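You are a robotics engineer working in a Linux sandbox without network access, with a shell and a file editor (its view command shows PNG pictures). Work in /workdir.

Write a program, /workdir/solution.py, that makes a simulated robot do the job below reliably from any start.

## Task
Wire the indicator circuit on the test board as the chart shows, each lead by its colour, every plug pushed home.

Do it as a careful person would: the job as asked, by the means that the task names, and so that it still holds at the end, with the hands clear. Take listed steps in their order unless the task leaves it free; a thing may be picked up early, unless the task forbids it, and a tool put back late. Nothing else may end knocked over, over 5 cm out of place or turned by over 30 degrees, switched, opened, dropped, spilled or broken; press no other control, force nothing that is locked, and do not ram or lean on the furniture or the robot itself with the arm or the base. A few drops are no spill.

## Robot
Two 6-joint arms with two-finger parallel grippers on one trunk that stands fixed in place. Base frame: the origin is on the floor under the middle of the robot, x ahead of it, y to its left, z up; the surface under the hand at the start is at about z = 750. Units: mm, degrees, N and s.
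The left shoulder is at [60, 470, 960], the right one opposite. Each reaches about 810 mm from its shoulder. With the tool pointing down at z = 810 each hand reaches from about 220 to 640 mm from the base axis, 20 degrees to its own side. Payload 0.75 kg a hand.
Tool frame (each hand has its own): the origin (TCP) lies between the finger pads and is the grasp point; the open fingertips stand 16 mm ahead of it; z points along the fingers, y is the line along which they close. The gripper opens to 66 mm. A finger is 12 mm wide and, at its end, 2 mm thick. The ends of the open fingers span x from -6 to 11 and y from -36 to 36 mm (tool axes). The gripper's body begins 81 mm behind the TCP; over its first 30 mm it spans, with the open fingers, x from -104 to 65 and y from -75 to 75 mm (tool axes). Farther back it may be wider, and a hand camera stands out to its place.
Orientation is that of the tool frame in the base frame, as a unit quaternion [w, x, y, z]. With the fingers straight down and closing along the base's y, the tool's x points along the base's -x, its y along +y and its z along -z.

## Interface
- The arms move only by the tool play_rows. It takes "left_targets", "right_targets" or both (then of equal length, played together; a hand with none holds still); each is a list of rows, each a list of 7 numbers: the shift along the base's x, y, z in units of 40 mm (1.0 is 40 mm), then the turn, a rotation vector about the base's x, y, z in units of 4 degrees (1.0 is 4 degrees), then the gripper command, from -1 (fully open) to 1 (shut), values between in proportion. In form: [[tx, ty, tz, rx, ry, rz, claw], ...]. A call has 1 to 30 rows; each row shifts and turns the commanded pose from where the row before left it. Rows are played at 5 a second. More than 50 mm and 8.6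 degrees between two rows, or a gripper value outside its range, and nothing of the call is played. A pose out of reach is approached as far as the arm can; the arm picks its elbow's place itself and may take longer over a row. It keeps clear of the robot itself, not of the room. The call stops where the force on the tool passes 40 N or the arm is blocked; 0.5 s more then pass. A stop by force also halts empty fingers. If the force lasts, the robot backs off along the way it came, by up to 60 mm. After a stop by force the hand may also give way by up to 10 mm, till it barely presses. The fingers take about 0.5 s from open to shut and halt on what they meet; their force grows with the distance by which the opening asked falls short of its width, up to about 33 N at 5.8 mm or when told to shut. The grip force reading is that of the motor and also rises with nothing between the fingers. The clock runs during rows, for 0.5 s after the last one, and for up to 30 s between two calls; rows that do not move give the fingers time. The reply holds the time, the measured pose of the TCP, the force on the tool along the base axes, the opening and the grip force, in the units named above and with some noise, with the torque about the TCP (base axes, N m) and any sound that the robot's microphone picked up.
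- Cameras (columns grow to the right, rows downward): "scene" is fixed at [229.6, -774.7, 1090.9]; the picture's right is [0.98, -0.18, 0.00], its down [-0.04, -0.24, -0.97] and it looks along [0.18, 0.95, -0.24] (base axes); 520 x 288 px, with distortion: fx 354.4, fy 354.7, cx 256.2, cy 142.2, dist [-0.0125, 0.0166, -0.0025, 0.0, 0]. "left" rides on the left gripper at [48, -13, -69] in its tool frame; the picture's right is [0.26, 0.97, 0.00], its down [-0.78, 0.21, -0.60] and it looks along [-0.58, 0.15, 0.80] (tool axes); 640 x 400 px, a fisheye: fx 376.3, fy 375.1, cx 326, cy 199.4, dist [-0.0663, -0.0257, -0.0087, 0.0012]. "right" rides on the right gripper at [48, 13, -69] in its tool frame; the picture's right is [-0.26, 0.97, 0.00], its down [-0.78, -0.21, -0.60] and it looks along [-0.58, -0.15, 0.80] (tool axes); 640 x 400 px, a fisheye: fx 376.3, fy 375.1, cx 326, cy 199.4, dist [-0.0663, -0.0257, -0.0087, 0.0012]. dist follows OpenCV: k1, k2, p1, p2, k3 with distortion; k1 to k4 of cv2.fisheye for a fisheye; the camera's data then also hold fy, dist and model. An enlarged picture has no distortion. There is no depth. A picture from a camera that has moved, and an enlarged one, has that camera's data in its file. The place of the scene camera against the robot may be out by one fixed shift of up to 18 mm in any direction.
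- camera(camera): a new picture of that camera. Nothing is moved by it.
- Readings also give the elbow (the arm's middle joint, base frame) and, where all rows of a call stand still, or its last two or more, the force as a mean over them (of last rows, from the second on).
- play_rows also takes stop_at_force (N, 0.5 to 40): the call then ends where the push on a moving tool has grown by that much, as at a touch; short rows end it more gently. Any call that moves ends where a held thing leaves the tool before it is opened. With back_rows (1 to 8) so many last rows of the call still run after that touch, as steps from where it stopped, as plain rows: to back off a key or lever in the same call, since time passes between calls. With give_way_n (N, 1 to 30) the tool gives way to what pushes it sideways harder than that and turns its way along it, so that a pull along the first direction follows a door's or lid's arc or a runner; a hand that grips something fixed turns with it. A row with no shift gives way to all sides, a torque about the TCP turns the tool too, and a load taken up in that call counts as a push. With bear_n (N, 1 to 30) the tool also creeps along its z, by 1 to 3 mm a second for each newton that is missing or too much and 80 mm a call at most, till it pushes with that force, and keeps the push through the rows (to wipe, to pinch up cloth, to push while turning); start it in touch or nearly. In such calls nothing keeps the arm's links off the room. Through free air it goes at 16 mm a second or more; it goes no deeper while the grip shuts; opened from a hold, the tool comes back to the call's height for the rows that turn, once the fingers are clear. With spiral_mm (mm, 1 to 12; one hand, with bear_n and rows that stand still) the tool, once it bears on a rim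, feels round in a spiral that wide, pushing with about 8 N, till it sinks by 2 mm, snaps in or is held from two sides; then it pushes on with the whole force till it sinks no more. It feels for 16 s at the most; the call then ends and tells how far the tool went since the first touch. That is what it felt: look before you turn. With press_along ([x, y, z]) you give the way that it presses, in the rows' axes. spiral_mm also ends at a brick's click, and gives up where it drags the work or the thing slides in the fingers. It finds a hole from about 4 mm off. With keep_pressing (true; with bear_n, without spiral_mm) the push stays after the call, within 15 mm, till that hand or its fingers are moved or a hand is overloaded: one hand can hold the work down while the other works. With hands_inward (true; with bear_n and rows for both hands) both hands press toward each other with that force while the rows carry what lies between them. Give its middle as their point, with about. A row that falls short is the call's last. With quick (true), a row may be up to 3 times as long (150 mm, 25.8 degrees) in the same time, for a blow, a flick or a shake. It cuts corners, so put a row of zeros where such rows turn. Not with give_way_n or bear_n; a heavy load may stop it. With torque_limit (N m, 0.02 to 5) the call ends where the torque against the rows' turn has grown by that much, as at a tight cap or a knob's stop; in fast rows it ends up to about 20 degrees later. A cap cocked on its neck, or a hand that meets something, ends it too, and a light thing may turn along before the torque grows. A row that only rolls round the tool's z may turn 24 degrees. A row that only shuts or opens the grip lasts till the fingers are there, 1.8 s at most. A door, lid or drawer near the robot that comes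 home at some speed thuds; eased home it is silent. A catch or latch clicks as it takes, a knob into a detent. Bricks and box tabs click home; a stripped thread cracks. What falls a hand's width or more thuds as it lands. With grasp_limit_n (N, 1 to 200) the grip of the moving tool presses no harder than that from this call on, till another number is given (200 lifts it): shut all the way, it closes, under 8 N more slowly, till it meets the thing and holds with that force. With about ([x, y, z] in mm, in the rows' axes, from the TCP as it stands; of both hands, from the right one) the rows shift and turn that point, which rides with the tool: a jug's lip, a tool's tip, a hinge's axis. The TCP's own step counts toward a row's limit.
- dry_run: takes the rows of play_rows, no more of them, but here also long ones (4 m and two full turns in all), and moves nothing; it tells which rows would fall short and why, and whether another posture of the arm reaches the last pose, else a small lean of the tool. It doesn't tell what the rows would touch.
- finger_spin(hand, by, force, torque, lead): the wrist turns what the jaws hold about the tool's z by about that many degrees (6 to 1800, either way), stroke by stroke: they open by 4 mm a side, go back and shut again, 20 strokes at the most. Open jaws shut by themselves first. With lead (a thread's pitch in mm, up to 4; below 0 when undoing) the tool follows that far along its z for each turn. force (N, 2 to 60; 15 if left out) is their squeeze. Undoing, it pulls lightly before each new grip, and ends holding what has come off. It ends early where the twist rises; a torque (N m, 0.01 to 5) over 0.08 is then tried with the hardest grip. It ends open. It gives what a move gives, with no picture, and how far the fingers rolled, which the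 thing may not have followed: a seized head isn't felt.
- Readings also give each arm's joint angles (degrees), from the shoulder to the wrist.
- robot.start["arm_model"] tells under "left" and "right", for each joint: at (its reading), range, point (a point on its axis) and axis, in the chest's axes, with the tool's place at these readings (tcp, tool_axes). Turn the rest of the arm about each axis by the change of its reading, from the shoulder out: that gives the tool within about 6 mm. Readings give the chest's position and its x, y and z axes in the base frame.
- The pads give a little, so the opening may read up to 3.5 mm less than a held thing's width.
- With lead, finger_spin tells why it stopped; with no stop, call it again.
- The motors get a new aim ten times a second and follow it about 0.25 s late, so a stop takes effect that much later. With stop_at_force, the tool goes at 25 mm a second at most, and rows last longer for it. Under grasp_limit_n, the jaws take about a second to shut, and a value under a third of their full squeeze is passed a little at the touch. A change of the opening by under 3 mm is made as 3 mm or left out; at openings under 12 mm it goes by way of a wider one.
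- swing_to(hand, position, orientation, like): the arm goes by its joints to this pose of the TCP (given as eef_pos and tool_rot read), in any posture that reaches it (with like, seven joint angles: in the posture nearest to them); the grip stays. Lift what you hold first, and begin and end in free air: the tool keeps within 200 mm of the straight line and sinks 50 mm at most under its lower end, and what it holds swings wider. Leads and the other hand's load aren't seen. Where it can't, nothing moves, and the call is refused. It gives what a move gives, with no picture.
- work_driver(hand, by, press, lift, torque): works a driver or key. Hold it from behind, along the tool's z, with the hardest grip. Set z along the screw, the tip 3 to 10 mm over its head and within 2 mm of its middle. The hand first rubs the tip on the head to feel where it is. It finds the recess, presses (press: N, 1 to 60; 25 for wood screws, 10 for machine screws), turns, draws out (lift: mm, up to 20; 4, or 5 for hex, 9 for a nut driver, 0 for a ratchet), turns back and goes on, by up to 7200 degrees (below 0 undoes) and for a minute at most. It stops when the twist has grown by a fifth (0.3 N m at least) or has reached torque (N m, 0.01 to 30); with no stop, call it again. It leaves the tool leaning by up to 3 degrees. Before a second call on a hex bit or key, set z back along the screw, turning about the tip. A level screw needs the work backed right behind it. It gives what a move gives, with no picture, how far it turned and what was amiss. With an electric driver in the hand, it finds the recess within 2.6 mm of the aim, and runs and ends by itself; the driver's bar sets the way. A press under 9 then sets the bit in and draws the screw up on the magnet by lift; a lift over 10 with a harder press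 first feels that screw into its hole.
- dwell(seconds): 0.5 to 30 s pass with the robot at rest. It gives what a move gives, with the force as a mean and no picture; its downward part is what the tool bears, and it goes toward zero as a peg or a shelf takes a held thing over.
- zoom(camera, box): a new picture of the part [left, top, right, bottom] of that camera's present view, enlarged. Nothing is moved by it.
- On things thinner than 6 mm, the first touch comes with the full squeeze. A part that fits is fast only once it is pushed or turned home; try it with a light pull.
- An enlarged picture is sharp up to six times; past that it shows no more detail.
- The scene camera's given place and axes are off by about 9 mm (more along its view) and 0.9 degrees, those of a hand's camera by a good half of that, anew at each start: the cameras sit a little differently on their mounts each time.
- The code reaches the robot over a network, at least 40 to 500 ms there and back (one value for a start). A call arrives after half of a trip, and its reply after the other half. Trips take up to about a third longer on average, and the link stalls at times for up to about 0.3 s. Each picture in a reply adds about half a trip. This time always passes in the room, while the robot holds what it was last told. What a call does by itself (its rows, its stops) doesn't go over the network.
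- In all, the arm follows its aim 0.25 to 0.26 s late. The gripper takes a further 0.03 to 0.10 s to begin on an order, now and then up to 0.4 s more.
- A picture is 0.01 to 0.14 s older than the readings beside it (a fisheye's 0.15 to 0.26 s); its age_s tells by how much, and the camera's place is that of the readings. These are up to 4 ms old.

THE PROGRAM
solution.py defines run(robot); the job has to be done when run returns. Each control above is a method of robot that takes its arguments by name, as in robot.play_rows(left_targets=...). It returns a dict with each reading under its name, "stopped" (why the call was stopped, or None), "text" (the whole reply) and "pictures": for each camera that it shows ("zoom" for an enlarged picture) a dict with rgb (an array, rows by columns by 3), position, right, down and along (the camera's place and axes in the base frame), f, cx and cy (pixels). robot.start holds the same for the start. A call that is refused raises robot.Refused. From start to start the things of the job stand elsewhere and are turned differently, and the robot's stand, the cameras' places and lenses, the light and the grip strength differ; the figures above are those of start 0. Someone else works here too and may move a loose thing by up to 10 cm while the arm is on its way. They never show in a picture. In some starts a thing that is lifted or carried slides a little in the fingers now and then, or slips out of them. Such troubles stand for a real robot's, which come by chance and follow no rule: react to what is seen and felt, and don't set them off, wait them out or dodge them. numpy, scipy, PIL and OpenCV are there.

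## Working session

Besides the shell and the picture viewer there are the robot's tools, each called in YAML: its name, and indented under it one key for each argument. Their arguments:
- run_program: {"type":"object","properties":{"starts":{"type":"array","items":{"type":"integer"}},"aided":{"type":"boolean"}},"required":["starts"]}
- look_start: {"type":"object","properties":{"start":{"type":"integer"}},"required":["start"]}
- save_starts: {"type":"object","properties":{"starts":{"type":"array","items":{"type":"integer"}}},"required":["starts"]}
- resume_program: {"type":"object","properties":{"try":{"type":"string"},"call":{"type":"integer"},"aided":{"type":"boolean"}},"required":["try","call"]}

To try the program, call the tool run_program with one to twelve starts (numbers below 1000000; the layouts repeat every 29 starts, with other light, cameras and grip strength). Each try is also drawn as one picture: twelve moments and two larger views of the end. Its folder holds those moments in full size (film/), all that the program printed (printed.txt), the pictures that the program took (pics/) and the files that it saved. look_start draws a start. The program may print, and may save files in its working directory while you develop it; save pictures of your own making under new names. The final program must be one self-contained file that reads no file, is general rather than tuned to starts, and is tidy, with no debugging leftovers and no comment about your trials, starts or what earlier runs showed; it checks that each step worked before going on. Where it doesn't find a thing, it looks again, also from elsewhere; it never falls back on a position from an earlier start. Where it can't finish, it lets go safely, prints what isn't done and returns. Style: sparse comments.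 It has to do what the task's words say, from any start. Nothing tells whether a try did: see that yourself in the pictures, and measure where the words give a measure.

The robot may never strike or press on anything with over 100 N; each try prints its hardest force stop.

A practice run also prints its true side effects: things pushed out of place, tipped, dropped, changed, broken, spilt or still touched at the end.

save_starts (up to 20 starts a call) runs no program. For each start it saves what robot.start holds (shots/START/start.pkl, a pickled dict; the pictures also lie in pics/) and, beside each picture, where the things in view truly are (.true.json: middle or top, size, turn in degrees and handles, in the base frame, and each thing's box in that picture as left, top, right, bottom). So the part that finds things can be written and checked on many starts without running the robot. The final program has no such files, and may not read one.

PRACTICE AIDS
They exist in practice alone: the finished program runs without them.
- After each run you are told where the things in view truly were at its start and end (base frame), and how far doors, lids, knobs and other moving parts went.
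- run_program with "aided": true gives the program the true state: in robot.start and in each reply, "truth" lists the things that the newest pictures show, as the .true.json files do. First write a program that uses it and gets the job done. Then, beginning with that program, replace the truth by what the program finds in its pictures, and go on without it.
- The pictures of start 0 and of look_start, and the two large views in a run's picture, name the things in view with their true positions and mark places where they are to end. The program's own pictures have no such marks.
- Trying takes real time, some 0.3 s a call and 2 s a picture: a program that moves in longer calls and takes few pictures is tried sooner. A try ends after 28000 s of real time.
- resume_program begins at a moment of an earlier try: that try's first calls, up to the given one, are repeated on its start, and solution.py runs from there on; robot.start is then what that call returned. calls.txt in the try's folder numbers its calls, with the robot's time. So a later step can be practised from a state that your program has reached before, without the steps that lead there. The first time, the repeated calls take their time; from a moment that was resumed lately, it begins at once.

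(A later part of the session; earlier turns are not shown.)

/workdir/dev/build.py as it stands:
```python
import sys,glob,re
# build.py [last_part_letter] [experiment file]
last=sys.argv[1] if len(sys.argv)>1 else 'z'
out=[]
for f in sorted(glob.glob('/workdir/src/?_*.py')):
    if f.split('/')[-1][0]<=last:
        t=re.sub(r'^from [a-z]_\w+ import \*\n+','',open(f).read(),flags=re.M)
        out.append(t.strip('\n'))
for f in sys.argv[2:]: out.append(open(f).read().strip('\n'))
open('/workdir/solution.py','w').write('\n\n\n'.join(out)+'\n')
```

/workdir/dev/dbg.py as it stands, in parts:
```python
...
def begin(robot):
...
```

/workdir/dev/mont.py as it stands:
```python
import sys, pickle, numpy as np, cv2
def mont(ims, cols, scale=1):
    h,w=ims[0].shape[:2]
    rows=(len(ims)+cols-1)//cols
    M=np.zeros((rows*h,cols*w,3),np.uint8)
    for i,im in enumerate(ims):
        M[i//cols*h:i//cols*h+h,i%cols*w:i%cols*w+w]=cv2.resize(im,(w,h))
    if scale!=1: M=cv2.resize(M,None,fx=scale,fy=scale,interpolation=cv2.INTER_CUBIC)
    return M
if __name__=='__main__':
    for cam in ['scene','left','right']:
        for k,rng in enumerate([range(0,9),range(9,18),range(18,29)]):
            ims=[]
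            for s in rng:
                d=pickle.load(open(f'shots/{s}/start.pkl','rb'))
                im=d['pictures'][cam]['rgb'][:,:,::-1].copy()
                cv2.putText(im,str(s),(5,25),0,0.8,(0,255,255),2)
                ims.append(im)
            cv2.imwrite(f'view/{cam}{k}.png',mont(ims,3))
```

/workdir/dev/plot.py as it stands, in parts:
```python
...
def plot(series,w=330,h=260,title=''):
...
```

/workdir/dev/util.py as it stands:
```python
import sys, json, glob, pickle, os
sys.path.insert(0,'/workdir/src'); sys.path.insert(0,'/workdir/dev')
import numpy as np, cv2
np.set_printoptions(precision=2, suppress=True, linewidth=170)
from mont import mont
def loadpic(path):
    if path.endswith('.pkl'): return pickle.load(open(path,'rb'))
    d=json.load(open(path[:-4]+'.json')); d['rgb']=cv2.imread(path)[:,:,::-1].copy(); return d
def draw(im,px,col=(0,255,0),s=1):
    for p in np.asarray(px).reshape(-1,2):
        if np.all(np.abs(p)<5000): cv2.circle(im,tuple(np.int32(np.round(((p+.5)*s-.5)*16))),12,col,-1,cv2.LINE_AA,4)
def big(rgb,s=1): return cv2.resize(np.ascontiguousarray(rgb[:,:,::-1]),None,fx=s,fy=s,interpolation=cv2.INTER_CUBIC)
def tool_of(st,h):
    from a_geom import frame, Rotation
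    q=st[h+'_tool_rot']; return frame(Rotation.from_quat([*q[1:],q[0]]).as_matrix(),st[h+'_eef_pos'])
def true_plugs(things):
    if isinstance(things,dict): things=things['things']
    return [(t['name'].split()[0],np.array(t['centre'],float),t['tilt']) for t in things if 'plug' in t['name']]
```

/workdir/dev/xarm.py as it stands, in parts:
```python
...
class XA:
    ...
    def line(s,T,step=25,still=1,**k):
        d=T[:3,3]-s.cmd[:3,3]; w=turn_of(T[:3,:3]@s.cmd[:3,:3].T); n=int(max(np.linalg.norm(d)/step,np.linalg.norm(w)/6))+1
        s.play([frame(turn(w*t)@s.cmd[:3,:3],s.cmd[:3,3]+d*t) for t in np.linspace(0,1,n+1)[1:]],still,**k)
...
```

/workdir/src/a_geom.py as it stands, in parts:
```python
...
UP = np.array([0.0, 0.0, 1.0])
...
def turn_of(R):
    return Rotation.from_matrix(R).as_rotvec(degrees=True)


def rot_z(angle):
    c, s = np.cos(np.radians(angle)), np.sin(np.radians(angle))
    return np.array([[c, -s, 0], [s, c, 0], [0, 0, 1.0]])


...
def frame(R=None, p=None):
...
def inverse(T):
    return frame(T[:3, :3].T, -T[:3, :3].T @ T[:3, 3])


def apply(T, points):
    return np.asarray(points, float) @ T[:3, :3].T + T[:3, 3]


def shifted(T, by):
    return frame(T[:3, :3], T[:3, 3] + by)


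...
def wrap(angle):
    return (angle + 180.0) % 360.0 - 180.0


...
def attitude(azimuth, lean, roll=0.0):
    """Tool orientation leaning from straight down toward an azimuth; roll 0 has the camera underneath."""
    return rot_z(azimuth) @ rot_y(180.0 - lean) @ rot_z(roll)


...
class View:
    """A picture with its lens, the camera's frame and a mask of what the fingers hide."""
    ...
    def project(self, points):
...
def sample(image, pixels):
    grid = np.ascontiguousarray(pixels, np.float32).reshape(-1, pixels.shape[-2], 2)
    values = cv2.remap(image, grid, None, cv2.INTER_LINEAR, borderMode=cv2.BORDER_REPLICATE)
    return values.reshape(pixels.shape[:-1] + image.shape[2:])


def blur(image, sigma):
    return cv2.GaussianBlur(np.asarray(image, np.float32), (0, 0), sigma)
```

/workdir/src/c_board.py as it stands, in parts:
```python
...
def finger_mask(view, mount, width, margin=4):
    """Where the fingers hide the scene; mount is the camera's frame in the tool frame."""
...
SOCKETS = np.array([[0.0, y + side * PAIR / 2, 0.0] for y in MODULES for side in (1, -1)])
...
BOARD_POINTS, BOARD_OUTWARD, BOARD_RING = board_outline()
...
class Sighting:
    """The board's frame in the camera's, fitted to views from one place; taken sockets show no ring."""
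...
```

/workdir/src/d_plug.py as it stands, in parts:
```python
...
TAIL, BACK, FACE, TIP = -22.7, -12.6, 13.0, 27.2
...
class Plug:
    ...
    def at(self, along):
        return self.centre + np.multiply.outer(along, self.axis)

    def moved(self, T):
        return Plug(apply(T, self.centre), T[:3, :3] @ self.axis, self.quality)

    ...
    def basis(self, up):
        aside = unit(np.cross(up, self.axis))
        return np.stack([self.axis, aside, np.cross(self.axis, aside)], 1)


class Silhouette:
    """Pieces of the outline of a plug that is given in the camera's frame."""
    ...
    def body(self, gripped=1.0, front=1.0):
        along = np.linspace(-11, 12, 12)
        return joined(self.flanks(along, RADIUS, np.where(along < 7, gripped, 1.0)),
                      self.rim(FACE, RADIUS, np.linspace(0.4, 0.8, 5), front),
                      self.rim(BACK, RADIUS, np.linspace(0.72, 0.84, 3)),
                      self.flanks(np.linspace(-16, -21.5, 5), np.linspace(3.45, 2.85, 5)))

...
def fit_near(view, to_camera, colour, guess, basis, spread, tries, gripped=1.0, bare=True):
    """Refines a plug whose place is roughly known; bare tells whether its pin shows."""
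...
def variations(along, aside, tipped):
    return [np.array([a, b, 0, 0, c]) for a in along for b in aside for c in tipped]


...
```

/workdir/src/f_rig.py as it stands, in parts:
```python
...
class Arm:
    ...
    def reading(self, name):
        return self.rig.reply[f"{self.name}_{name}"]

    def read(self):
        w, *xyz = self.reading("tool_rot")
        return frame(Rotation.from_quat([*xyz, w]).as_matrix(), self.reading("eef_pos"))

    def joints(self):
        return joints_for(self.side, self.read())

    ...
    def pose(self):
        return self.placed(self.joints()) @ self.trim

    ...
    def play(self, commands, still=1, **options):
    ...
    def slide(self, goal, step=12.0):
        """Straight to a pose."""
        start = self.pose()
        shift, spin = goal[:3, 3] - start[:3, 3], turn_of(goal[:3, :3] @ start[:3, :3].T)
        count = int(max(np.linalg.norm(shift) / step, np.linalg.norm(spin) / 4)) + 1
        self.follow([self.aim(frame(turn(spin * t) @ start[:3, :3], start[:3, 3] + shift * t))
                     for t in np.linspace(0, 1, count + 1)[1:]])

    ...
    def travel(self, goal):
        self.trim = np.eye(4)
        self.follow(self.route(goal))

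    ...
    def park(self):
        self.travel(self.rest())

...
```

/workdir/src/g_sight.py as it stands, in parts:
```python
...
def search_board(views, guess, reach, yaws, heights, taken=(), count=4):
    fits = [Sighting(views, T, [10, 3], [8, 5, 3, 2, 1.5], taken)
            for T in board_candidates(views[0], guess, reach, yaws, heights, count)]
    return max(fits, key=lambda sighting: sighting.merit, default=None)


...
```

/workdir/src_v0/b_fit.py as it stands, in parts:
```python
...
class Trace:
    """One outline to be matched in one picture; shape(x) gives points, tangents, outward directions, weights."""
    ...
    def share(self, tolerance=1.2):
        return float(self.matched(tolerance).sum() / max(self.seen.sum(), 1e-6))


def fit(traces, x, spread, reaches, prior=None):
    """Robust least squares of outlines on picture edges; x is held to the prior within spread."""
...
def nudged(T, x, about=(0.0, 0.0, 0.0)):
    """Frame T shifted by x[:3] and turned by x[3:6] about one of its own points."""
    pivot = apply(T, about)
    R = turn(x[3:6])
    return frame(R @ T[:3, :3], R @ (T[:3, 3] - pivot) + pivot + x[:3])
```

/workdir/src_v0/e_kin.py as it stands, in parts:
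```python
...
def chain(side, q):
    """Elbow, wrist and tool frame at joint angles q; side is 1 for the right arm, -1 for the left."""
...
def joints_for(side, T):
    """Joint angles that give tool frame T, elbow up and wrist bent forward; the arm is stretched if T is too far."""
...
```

```bash
cd /workdir && cat >> dev/util.py <<'E'
def saved(run,n):
    from c_board import View, finger_mask
    d=loadpic(glob.glob(f'/workdir/runs/{run}*')[0]+f'/v{n:03d}.pkl'); v=View(d); v.pose=d['pose']@d['mount']; v.hidden=finger_mask(v,d['mount'],d['width']); v.d=d
    from a_geom import frame, rot_z
    v.board=frame(rot_z(d['state'][3]),d['state'][:3]); return v
E
python3 - <<'E'
import sys; sys.path.insert(0,'dev')
from util import *; from h_hand import *
v,z=saved('019',41),saved('019',42)
s=Sighting([v,z],v.board,(4,1.5),[7,5,3,2,1.5,1.2],[6]); s2=Sighting([v,z],v.board,(4,1.5),[7,5,3,2,1.5,1.2])
print(apply(s.frame,SOCKETS[6]),apply(s2.frame,SOCKETS[6]),np.sqrt(np.diag(np.linalg.inv(s.information))))
p=Plug(SOCKETS[6]+[0,0,FACE],-UP).moved(s.frame); S=3
im=big(np.uint8((z.rgb/255.)**.5*255),S); draw(im,z.project(Silhouette(p).body()[0]),s=S); draw(im,s2.traces[1].px,(255,0,0),s=S)
im2=big(np.uint8((z.rgb/255.)**.5*255),1.6); draw(im2,s2.traces[1].px,(255,0,0),s=1.6)
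cv2.imwrite('view/a.png',np.hstack([im[270*S:611*S+1,210*S:450*S],im2]))
E
```

```text
[ -4.11 -24.65 106.14] [ -4.16 -24.59 106.18] [0.04 0.03 0.11 0.06 0.07 0.02]
```

View /workdir/view/a.png

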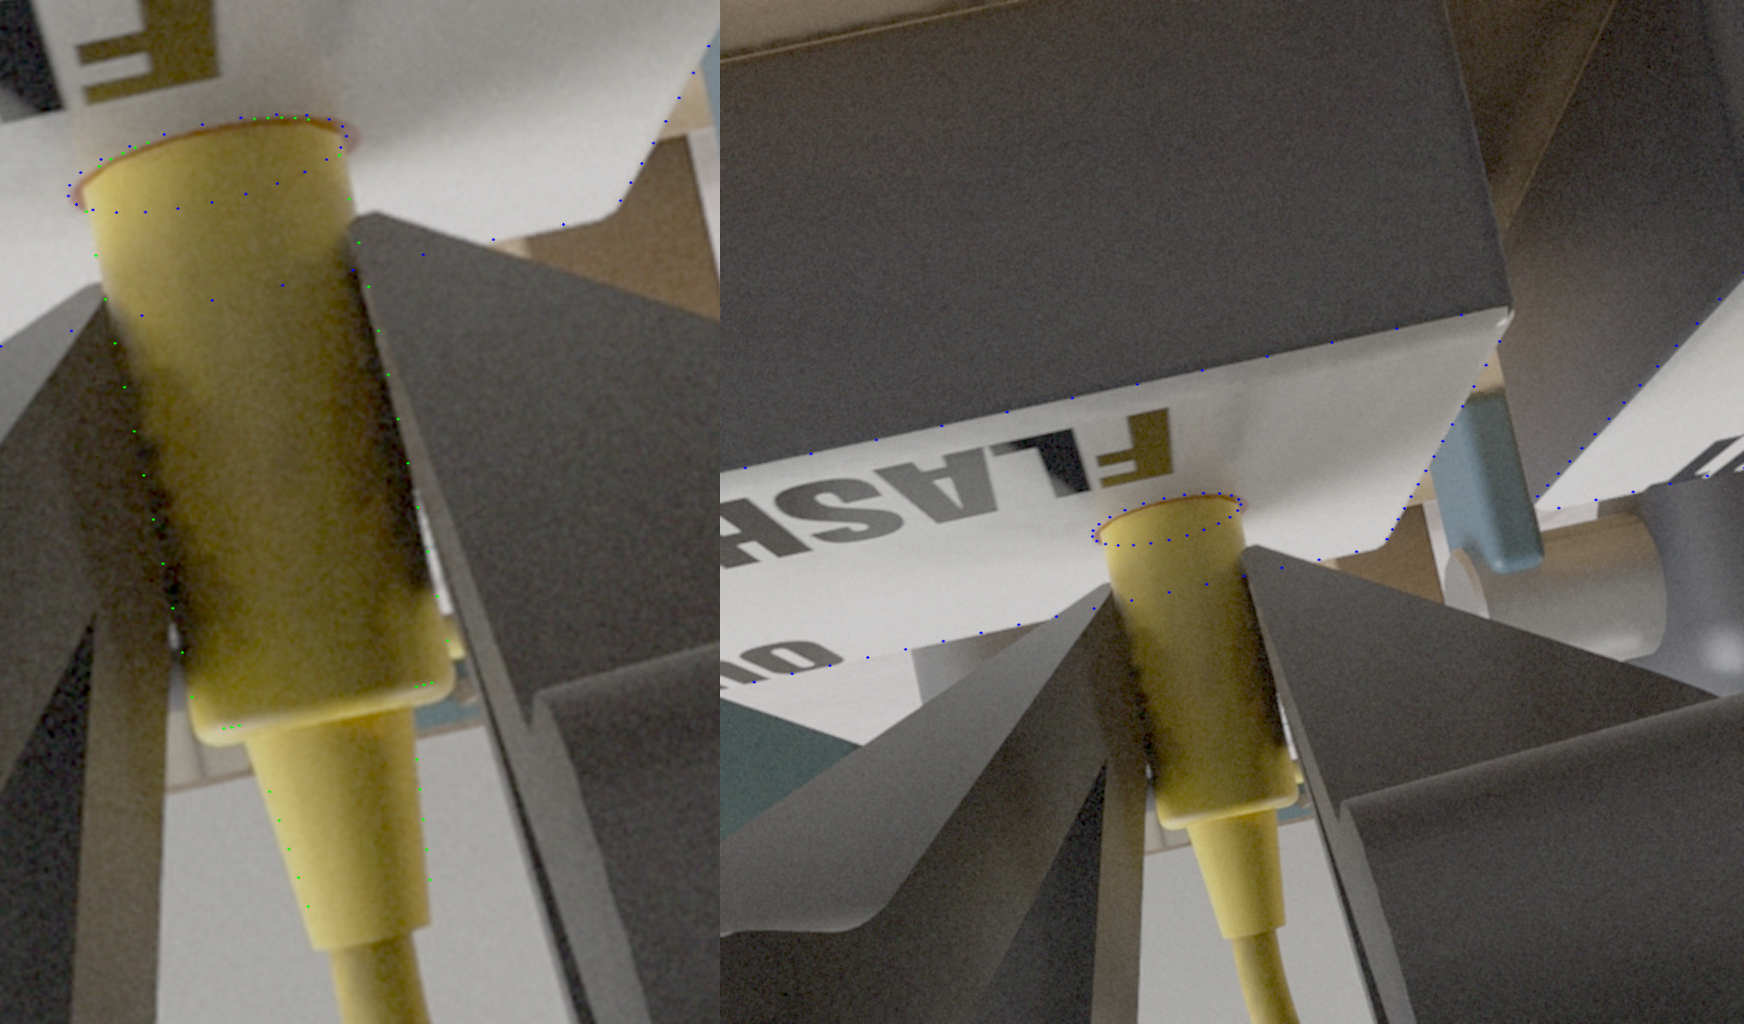

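```bash
cd /workdir && cat > dev/sil.py <<'E'
from util import *; from h_hand import *
def rectify(z,p,S=22):
    sil=Silhouette(p); a,b=np.meshgrid(np.arange(-26,30,1/S),np.arange(-8,8,1/S))
    return sample(z.rgb.astype(np.float32),z.project(p.at(a)+b[...,None]*sil.aside))
ims=[]; S=30
def add(z,p):
    im=np.ascontiguousarray(np.uint8(255*(rectify(z,p,S)/255)**.6)[:,:,::-1])
    for a in (-23,-13,13,27): cv2.line(im,(int((a+26)*S),0),(int((a+26)*S),16*S),(0,255,0),1)
    for b in (-6,6,-3.6,3.6,-2.6,2.6,-1.7,1.7): cv2.line(im,(0,int((b+8)*S)),(56*S,int((b+8)*S)),(255,0,255),1)
    ims.append(im)
z=saved('017',9); p=fit_near(z,inverse(z.pose),'yellow',Plug([266.1,-227.6,756.4],[0,-1,0]),Plug([0,0,0],[0,-1,0]).basis(UP),np.array([8,8,3,12,.1]),variations([0],[0],[0]))[0]; add(z,p.moved(inverse(z.pose)))
print(p.centre, p.moved(inverse(z.pose)).centre)
v,z=saved('019',41),saved('019',42); s=Sighting([v,z],v.board,(4,1.5),[7,5,3,2,1.5,1.2],[6]); add(z,Plug(SOCKETS[6]+[0,0,FACE],[0,.005,-1]).moved(s.frame))
cv2.imwrite('view/a.png',np.vstack(ims))
E
python3 dev/sil.py
```

```text
[ 266.14 -227.62  756.38] [  0.34 -11.43 113.86]
```

View /workdir/view/a.png

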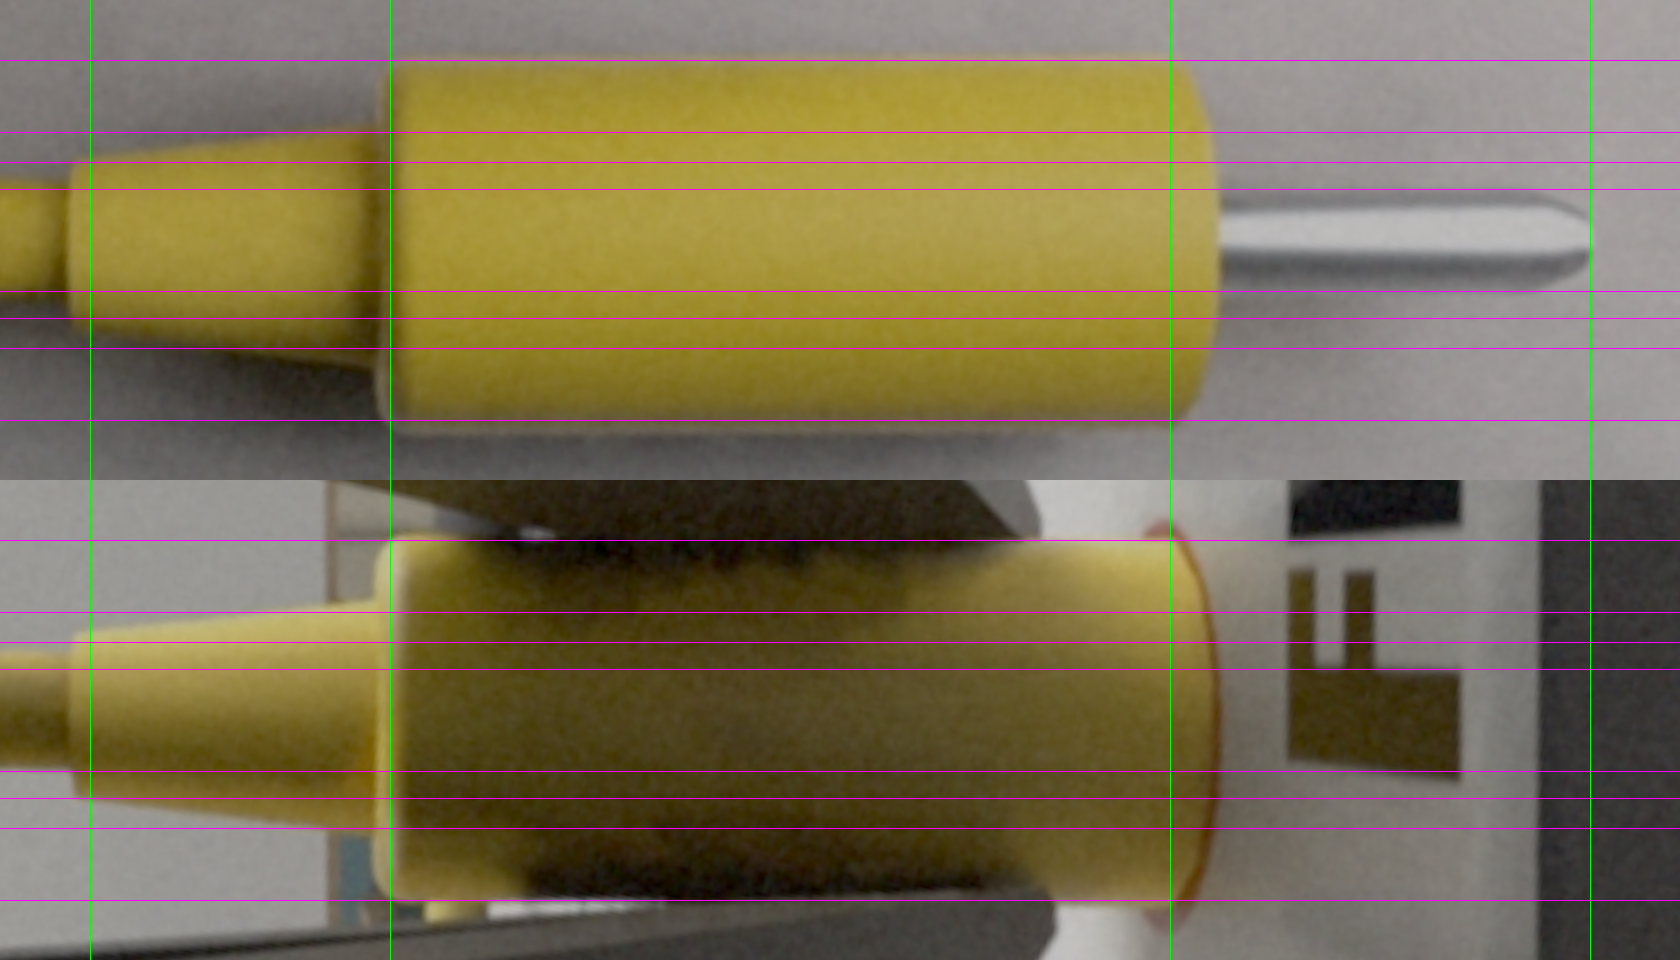

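```bash
cd /workdir && cat > dev/cal9.py <<'E'
from util import *; from h_hand import *
import c_board as cb
def shape(T,g):
    W,D,PL,RG,PR,RZ,RX=np.array([95,57,1.1,6.6,48,0,0])+g
    P=cb.BOARD_POINTS.copy(); O=cb.BOARD_OUTWARD; ring=cb.BOARD_RING>=0
    P[~ring]+=O[~ring]*[(D-57)/2,(W-95)/2,0]
    P[ring]+=-O[ring]*(RG-6.6)+np.outer(np.where(cb.BOARD_RING[ring]%2==0,1,-1),[0,(PR-48)/2,0])+[RX,0,RZ]
    facing=np.sum((inverse(T)[:3,3]-cb.BOARD_POINTS)*O,1)>0
    P-=np.outer(facing&~ring,PL*UP); R=T[:3,:3]
    return apply(T,P),np.cross(UP,O)@R.T,O@R.T,np.ones(len(P))
def joint(sets):
    S=[Sighting(vs,B,(4,1.5),[7,5,3,2,1.5,1.2]) for vs,B in sets]; tr=[]
    for k,(s,(vs,B)) in enumerate(zip(S,sets)):
        for v in vs:
            w=blur(v.rgb.min(2),.7); tr.append(Trace(v,w,lambda x,k=k,s=s:shape(nudged(s.frame,x[7+6*k:13+6*k],s.pivot),x[:7]),.15*np.percentile(w,95),scale=v.scale,hidden=v.hidden))
    x,I=fit(tr,np.zeros(7+6*len(S)),[2]*7+[5]*6*len(S),[2,1.5,1.2,1.2])
    print(np.array([95,57,1.1,6.6,48,0,0])+x[:7],np.sqrt(np.diag(np.linalg.inv(I)))[:7],'dz',x[9::6],[round(t.share(.5),2) for t in tr][:4])
def pair(r,n): v=saved(r,n); return [v,saved(r,n+1)],v.board
joint([pair('017',n) for n in (11,13,15,17)])
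joint([pair('018',n) for n in (11,13,15,17)])
for r in ('016_start0','016_start2','016_start24'):
    joint([([v],v.board) for v in (saved(r,5),saved(r,6),saved(r,4))])
from t_board0 import tool_of
M0=np.array([[-0.2551, -0.7758, -0.5771, 51.9976], [0.9669, -0.2031, -0.1544, 14.9558], [0.0026, -0.5974, 0.802, -78.7223], [0.0, 0.0, 0.0, 1.0]])
sets=[]
for f in sorted(glob.glob('runs/014_start0/c??.pkl'))[::2]:
    d=loadpic(f); vs=[View(d),View(loadpic(f[:-4]+'z.pkl'))]
    for v in vs: v.pose=tool_of(d['state'],'right')@M0; v.hidden=finger_mask(v,M0,11)
    s=search_board(vs,frame(None,[524,-40,797]),(20,20),(-4,0,4),(-10,0,10)); sets.append((vs,vs[0].pose@s.frame))
joint(sets[:5]); joint(sets[5:10])
E
python3 dev/cal9.py
```

```text
[94.51 56.41  1.27  6.59 48.    0.21 -0.16] [0.07 0.2  0.07 0.02 0.04 0.04 0.07] dz [0.04 0.1  0.23 0.17] [0.13, 0.23, 0.87, 0.72]
[94.49 56.31  1.28  6.6  48.01  0.21 -0.11] [0.07 0.2  0.07 0.02 0.04 0.04 0.07] dz [-0.79  0.37  0.17 -0.15] [0.09, 0.27, 0.83, 0.77]
[95.47 57.35  0.32  6.53 48.18  0.71 -0.08] [0.09 0.28 0.14 0.03 0.08 0.1  0.12] dz [0.17 0.42 0.37] [0.83, 0.81, 0.24]
[95.02 57.02  0.99  6.55 48.01  0.49 -0.17] [0.15 0.29 0.18 0.03 0.07 0.09 0.1 ] dz [ 0.25  0.75 -1.79] [0.93, 0.91, 0.05]
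[94.34 57.05  0.63  6.52 48.04  0.28  0.2 ] [0.13 0.22 0.15 0.03 0.07 0.09 0.09] dz [-0.37 -0.74  0.05] [0.82, 0.75, 0.78]
[94.86 57.15  0.93  6.61 47.96  0.46 -0.29] [0.1  0.2  0.08 0.02 0.05 0.05 0.07] dz [ 0.18 -0.01  0.13 -0.54  0.16] [0.58, 0.54, 0.86, 0.25]
[94.02 56.32  1.48  6.65 48.15  0.12 -0.05] [0.12 0.19 0.09 0.02 0.05 0.05 0.06] dz [-0.31 -0.98 -0.09 -2.1  -0.32] [0.7, 0.76, 0.83, 0.08]
```

```bash
cd /workdir && cat > dev/x5.py <<'E'
def run(robot):
    global SLACK
    rig = begin(robot); S0 = SLACK.copy()
    for arm in rig.arms:
        arm.park()
    for arm in rig.arms:
        T = frame(attitude(arm.side * 15, 50), [470, -arm.side * 90, 930]); SLACK = S0; arm.travel(T)
        q = joints_for(arm.side, arm.command); e = []
        for s in (-1, 1, -1, 1):
            arm.play([chain(arm.side, q + s * np.array([1, 1.5, -1.5, 1.5, 1.5, 1.5]))[2]]); e.append(wrap(joints_for(arm.side, arm.command) - arm.joints()))
        print(np.abs(np.diff(e, axis=0)).round(2).tolist()); meas = np.abs(np.diff(e, axis=0)).mean(0) / 2
        for name, sl, keep in (('none', 0 * meas, 0), ('.5', .5 * meas, 0), ('.8', .8 * meas, 0), ('.8k', .8 * meas, 1), ('1k', meas, 1)):
            SLACK = sl; rng = np.random.default_rng(1); E = []
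            for k in range(8):
                G = shifted(T, rng.uniform(-1.5, 1.5, 3) + [0, 0, 6 * (k % 2)]); row = []
                for j in range(5):
                    now = arm.pose(); H = G
                    if keep and np.linalg.norm(turn_of(now[:3, :3] @ G[:3, :3].T)) < 0.8: H = frame(now[:3, :3], apply(G, [20, 0, 28]) - now[:3, :3] @ [20, 0, 28])
                    arm.slide(H); row.append(np.linalg.norm((apply(arm.pose(), [20, 0, 28]) - apply(G, [20, 0, 28]))[:2]))
                E.append(row)
            print(name, np.mean(E, 0), np.max(E, 0))
        arm.park(); break
E
python3 dev/build.py h dev/dbg.py dev/x5.py
```

```text
(no output)
```

run_program:
  starts: [0,2]

```text
start 0: the program ran to its end; ended at 222 s after 208 calls; force stops 0; side effects: none; picture: runs/022_start0/film.png
truly, at the start (base frame, mm): red lead middle [376.0, -19.0, 753.0]; red plug middle [369.0, 161.0, 756.0], turned 7.0 degrees; red plug middle [354.0, -197.0, 756.0], turned -10.0 degrees; yellow lead middle [274.0, -49.0, 753.0]; yellow plug middle [256.0, 130.0, 756.0], turned 8.0 degrees; yellow plug middle [262.0, -228.0, 756.0], turned -7.0 degrees; blue lead middle [423.0, 84.0, 753.0]; blue plug middle [377.0, 258.0, 756.0], turned 17.0 degrees; blue plug middle [440.0, -95.0, 756.0], turned 2.0 degrees; green lead middle [337.0, 10.0, 753.0]; green plug middle [336.0, 190.0, 756.0], turned 4.0 degrees; green plug middle [308.0, -167.0, 756.0], turned -11.0 degrees
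truly, at the end (base frame, mm): red lead middle [376.0, -19.0, 753.0]; red plug middle [369.0, 161.0, 756.0], turned 7.0 degrees; red plug middle [354.0, -197.0, 756.0], turned -10.0 degrees; yellow lead middle [274.0, -49.0, 753.0]; yellow plug middle [256.0, 130.0, 756.0], turned 8.0 degrees; yellow plug middle [262.0, -228.0, 756.0], turned -7.0 degrees; blue lead middle [423.0, 84.0, 753.0]; blue plug middle [377.0, 258.0, 756.0], turned 17.0 degrees; blue plug middle [440.0, -95.0, 756.0], turned 2.0 degrees; green lead middle [337.0, 10.0, 753.0]; green plug middle [336.0, 190.0, 756.0], turned 4.0 degrees; green plug middle [308.0, -167.0, 756.0], turned -11.0 degrees
[[0.28, 1.47, 1.4, 1.74, 0.38, 0.83], [0.2, 1.46, 1.34, 1.41, 0.4, 0.36], [0.41, 1.6, 1.26, 0.62, 0.67, 0.44]]
none [1.92 1.19 1.48 1.5  1.9 ] [3.45 2.24 2.91 2.62 3.46]
.5 [2.27 1.54 1.11 1.52 1.29] [4.03 2.19 2.   2.58 3.07]
.8 [1.55 1.53 1.53 1.55 1.52] [3.86 3.41 3.07 3.23 3.24]
.8k [1.46 1.17 0.97 1.26 1.24] [3.1  3.51 1.78 2.97 3.03]
1k [1.88 1.44 1.75 1.69 1.79] [4.55 4.68 4.56 3.53 4.85]

start 2: the program ran to its end; ended at 219 s after 208 calls; force stops 0; side effects: none; picture: runs/022_start2/film.png
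truly, at the start (base frame, mm): red lead middle [462.0, 187.0, 753.0]; red plug middle [481.0, 375.0, 756.0], turned -9.0 degrees; red plug middle [400.0, 26.0, 756.0], turned -20.0 degrees; yellow lead middle [276.0, 63.0, 753.0]; yellow plug middle [266.0, 242.0, 756.0], turned 6.0 degrees; yellow plug middle [257.0, -116.0, 756.0], turned -9.0 degrees; blue lead middle [398.0, 96.0, 753.0]; blue plug middle [379.0, 275.0, 756.0], turned 9.0 degrees; blue plug middle [387.0, -83.0, 756.0], turned -7.0 degrees; green lead middle [350.0, 131.0, 753.0]; green plug middle [335.0, 309.0, 756.0], turned 9.0 degrees; green plug middle [336.0, -49.0, 756.0], turned -7.0 degrees
truly, at the end (base frame, mm): red lead middle [462.0, 187.0, 753.0]; red plug middle [481.0, 375.0, 756.0], turned -9.0 degrees; red plug middle [400.0, 26.0, 756.0], turned -20.0 degrees; yellow lead middle [276.0, 63.0, 753.0]; yellow plug middle [266.0, 242.0, 756.0], turned 6.0 degrees; yellow plug middle [257.0, -116.0, 756.0], turned -9.0 degrees; blue lead middle [398.0, 96.0, 753.0]; blue plug middle [379.0, 275.0, 756.0], turned 9.0 degrees; blue plug middle [387.0, -83.0, 756.0], turned -7.0 degrees; green lead middle [350.0, 131.0, 753.0]; green plug middle [335.0, 309.0, 756.0], turned 9.0 degrees; green plug middle [336.0, -49.0, 756.0], turned -7.0 degrees
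[[0.16, 1.54, 1.26, 1.13, 0.38, 0.5], [0.18, 1.35, 1.05, 1.34, 0.09, 0.76], [0.02, 1.19, 0.91, 1.48, 0.17, 0.44]]
none [2.85 1.1  1.31 1.17 1.35] [4.65 1.9  2.82 1.83 2.5 ]
.5 [2.12 1.17 1.17 1.21 1.75] [3.23 2.01 2.64 2.25 2.68]
.8 [2.12 1.95 1.8  1.29 1.29] [3.65 2.98 3.16 3.04 2.07]
.8k [1.97 1.57 1.97 1.42 2.41] [3.47 2.57 3.   2.76 4.26]
1k [2.39 1.58 1.45 1.56 1.61] [3.98 4.78 2.69 2.89 3.1 ]
```

```bash
cd /workdir && cat > dev/x5.py <<'E'
def run(robot):
    rig = begin(robot); log = []
    for arm in rig.arms:
        arm.park()
    arm = rig.arms[0]
    T = frame(attitude(arm.side * 15, 50), [470, -arm.side * 90, 930]); arm.travel(T)
    def rec(): log.append((arm.command, arm.read(), arm.reading('joint angles'), arm.reading('ft_force'), rig.reply['t']))
    for k in range(8): arm.play([], 1); rec()
    for ax in range(3):
        for s in [1] * 12 + [-1] * 24 + [1] * 12:
            arm.play([shifted(arm.command, 0.5 * s * np.eye(3)[ax])], 1); rec()
    pickle.dump(log, open('log.pkl', 'wb'))
E
python3 dev/build.py h dev/dbg.py dev/x5.py; cat dev/plot.py
```

```text
import numpy as np, cv2
def plot(series,w=330,h=260,title=''):
    im=np.full((h,w,3),255,np.uint8); X=np.concatenate([s[0] for s in series]); Y=np.concatenate([s[1] for s in series])
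    x0,x1,y0,y1=X.min(),X.max()+1e-6,Y.min(),Y.max()+1e-6
    for k,(x,y) in enumerate(series):
        p=np.int32(np.stack([15+(np.array(x)-x0)/(x1-x0)*(w-30),h-15-(np.array(y)-y0)/(y1-y0)*(h-40)],1)); c=[(0,0,220),(0,150,0),(220,0,0),(0,150,200),(150,0,150),(0,0,0)][k%6]
        cv2.polylines(im,[p],False,c,1,cv2.LINE_AA)
        for q in p: cv2.circle(im,tuple(q),2,c,-1)
    cv2.putText(im,f'{title} x{x0:.1f}..{x1:.1f} y{y0:.1f}..{y1:.1f}',(3,14),0,.45,(0,0,0),1); return im
```

run_program:
  starts: [0]

```text
start 0: the program ran to its end; ended at 162 s after 155 calls; force stops 0; side effects: none; picture: runs/023_start0/film.png
truly, at the start (base frame, mm): red lead middle [376.0, -19.0, 753.0]; red plug middle [369.0, 161.0, 756.0], turned 7.0 degrees; red plug middle [354.0, -197.0, 756.0], turned -10.0 degrees; yellow lead middle [274.0, -49.0, 753.0]; yellow plug middle [256.0, 130.0, 756.0], turned 8.0 degrees; yellow plug middle [262.0, -228.0, 756.0], turned -7.0 degrees; blue lead middle [423.0, 84.0, 753.0]; blue plug middle [377.0, 258.0, 756.0], turned 17.0 degrees; blue plug middle [440.0, -95.0, 756.0], turned 2.0 degrees; green lead middle [337.0, 10.0, 753.0]; green plug middle [336.0, 190.0, 756.0], turned 4.0 degrees; green plug middle [308.0, -167.0, 756.0], turned -11.0 degrees
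truly, at the end (base frame, mm): red lead middle [376.0, -19.0, 753.0]; red plug middle [369.0, 161.0, 756.0], turned 7.0 degrees; red plug middle [354.0, -197.0, 756.0], turned -10.0 degrees; yellow lead middle [274.0, -49.0, 753.0]; yellow plug middle [256.0, 130.0, 756.0], turned 8.0 degrees; yellow plug middle [262.0, -228.0, 756.0], turned -7.0 degrees; blue lead middle [423.0, 84.0, 753.0]; blue plug middle [377.0, 258.0, 756.0], turned 17.0 degrees; blue plug middle [440.0, -95.0, 756.0], turned 2.0 degrees; green lead middle [337.0, 10.0, 753.0]; green plug middle [336.0, 190.0, 756.0], turned 4.0 degrees; green plug middle [308.0, -167.0, 756.0], turned -11.0 degrees
```

```bash
cd /workdir && python3 - <<'E'
import sys; sys.path.insert(0,'dev')
from util import *; from e_kin import *; from plot import plot
log=pickle.load(open(sorted(glob.glob('runs/*/log.pkl'))[-1],'rb'))
C=np.array([l[0][:3,3] for l in log]); P=np.array([l[1][:3,3] for l in log]); n=np.arange(len(C))
R=np.array([turn_of(l[1][:3,:3]@log[0][1][:3,:3].T) for l in log])
QC=np.array([joints_for(1,l[0]) for l in log]); Q=np.array([joints_for(1,l[1]) for l in log]); QR=np.array([np.delete(l[2],2) for l in log])
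ims=[plot([(n,C[:,j]-C[0,j]),(n,P[:,j]-P[0,j])],title='xyz'[j]) for j in range(3)]+[plot([(n,R[:,j])],title='r'+'xyz'[j]) for j in range(3)]
ims+=[plot([(n,QC[:,j]-QC[0,j]),(n,Q[:,j]-Q[0,j]),(n,QR[:,j]-QR[0,j])],title=f'q{j}') for j in range(6)]
cv2.imwrite('view/a.png',mont(ims,3))
E
```

```text
(no output)
```

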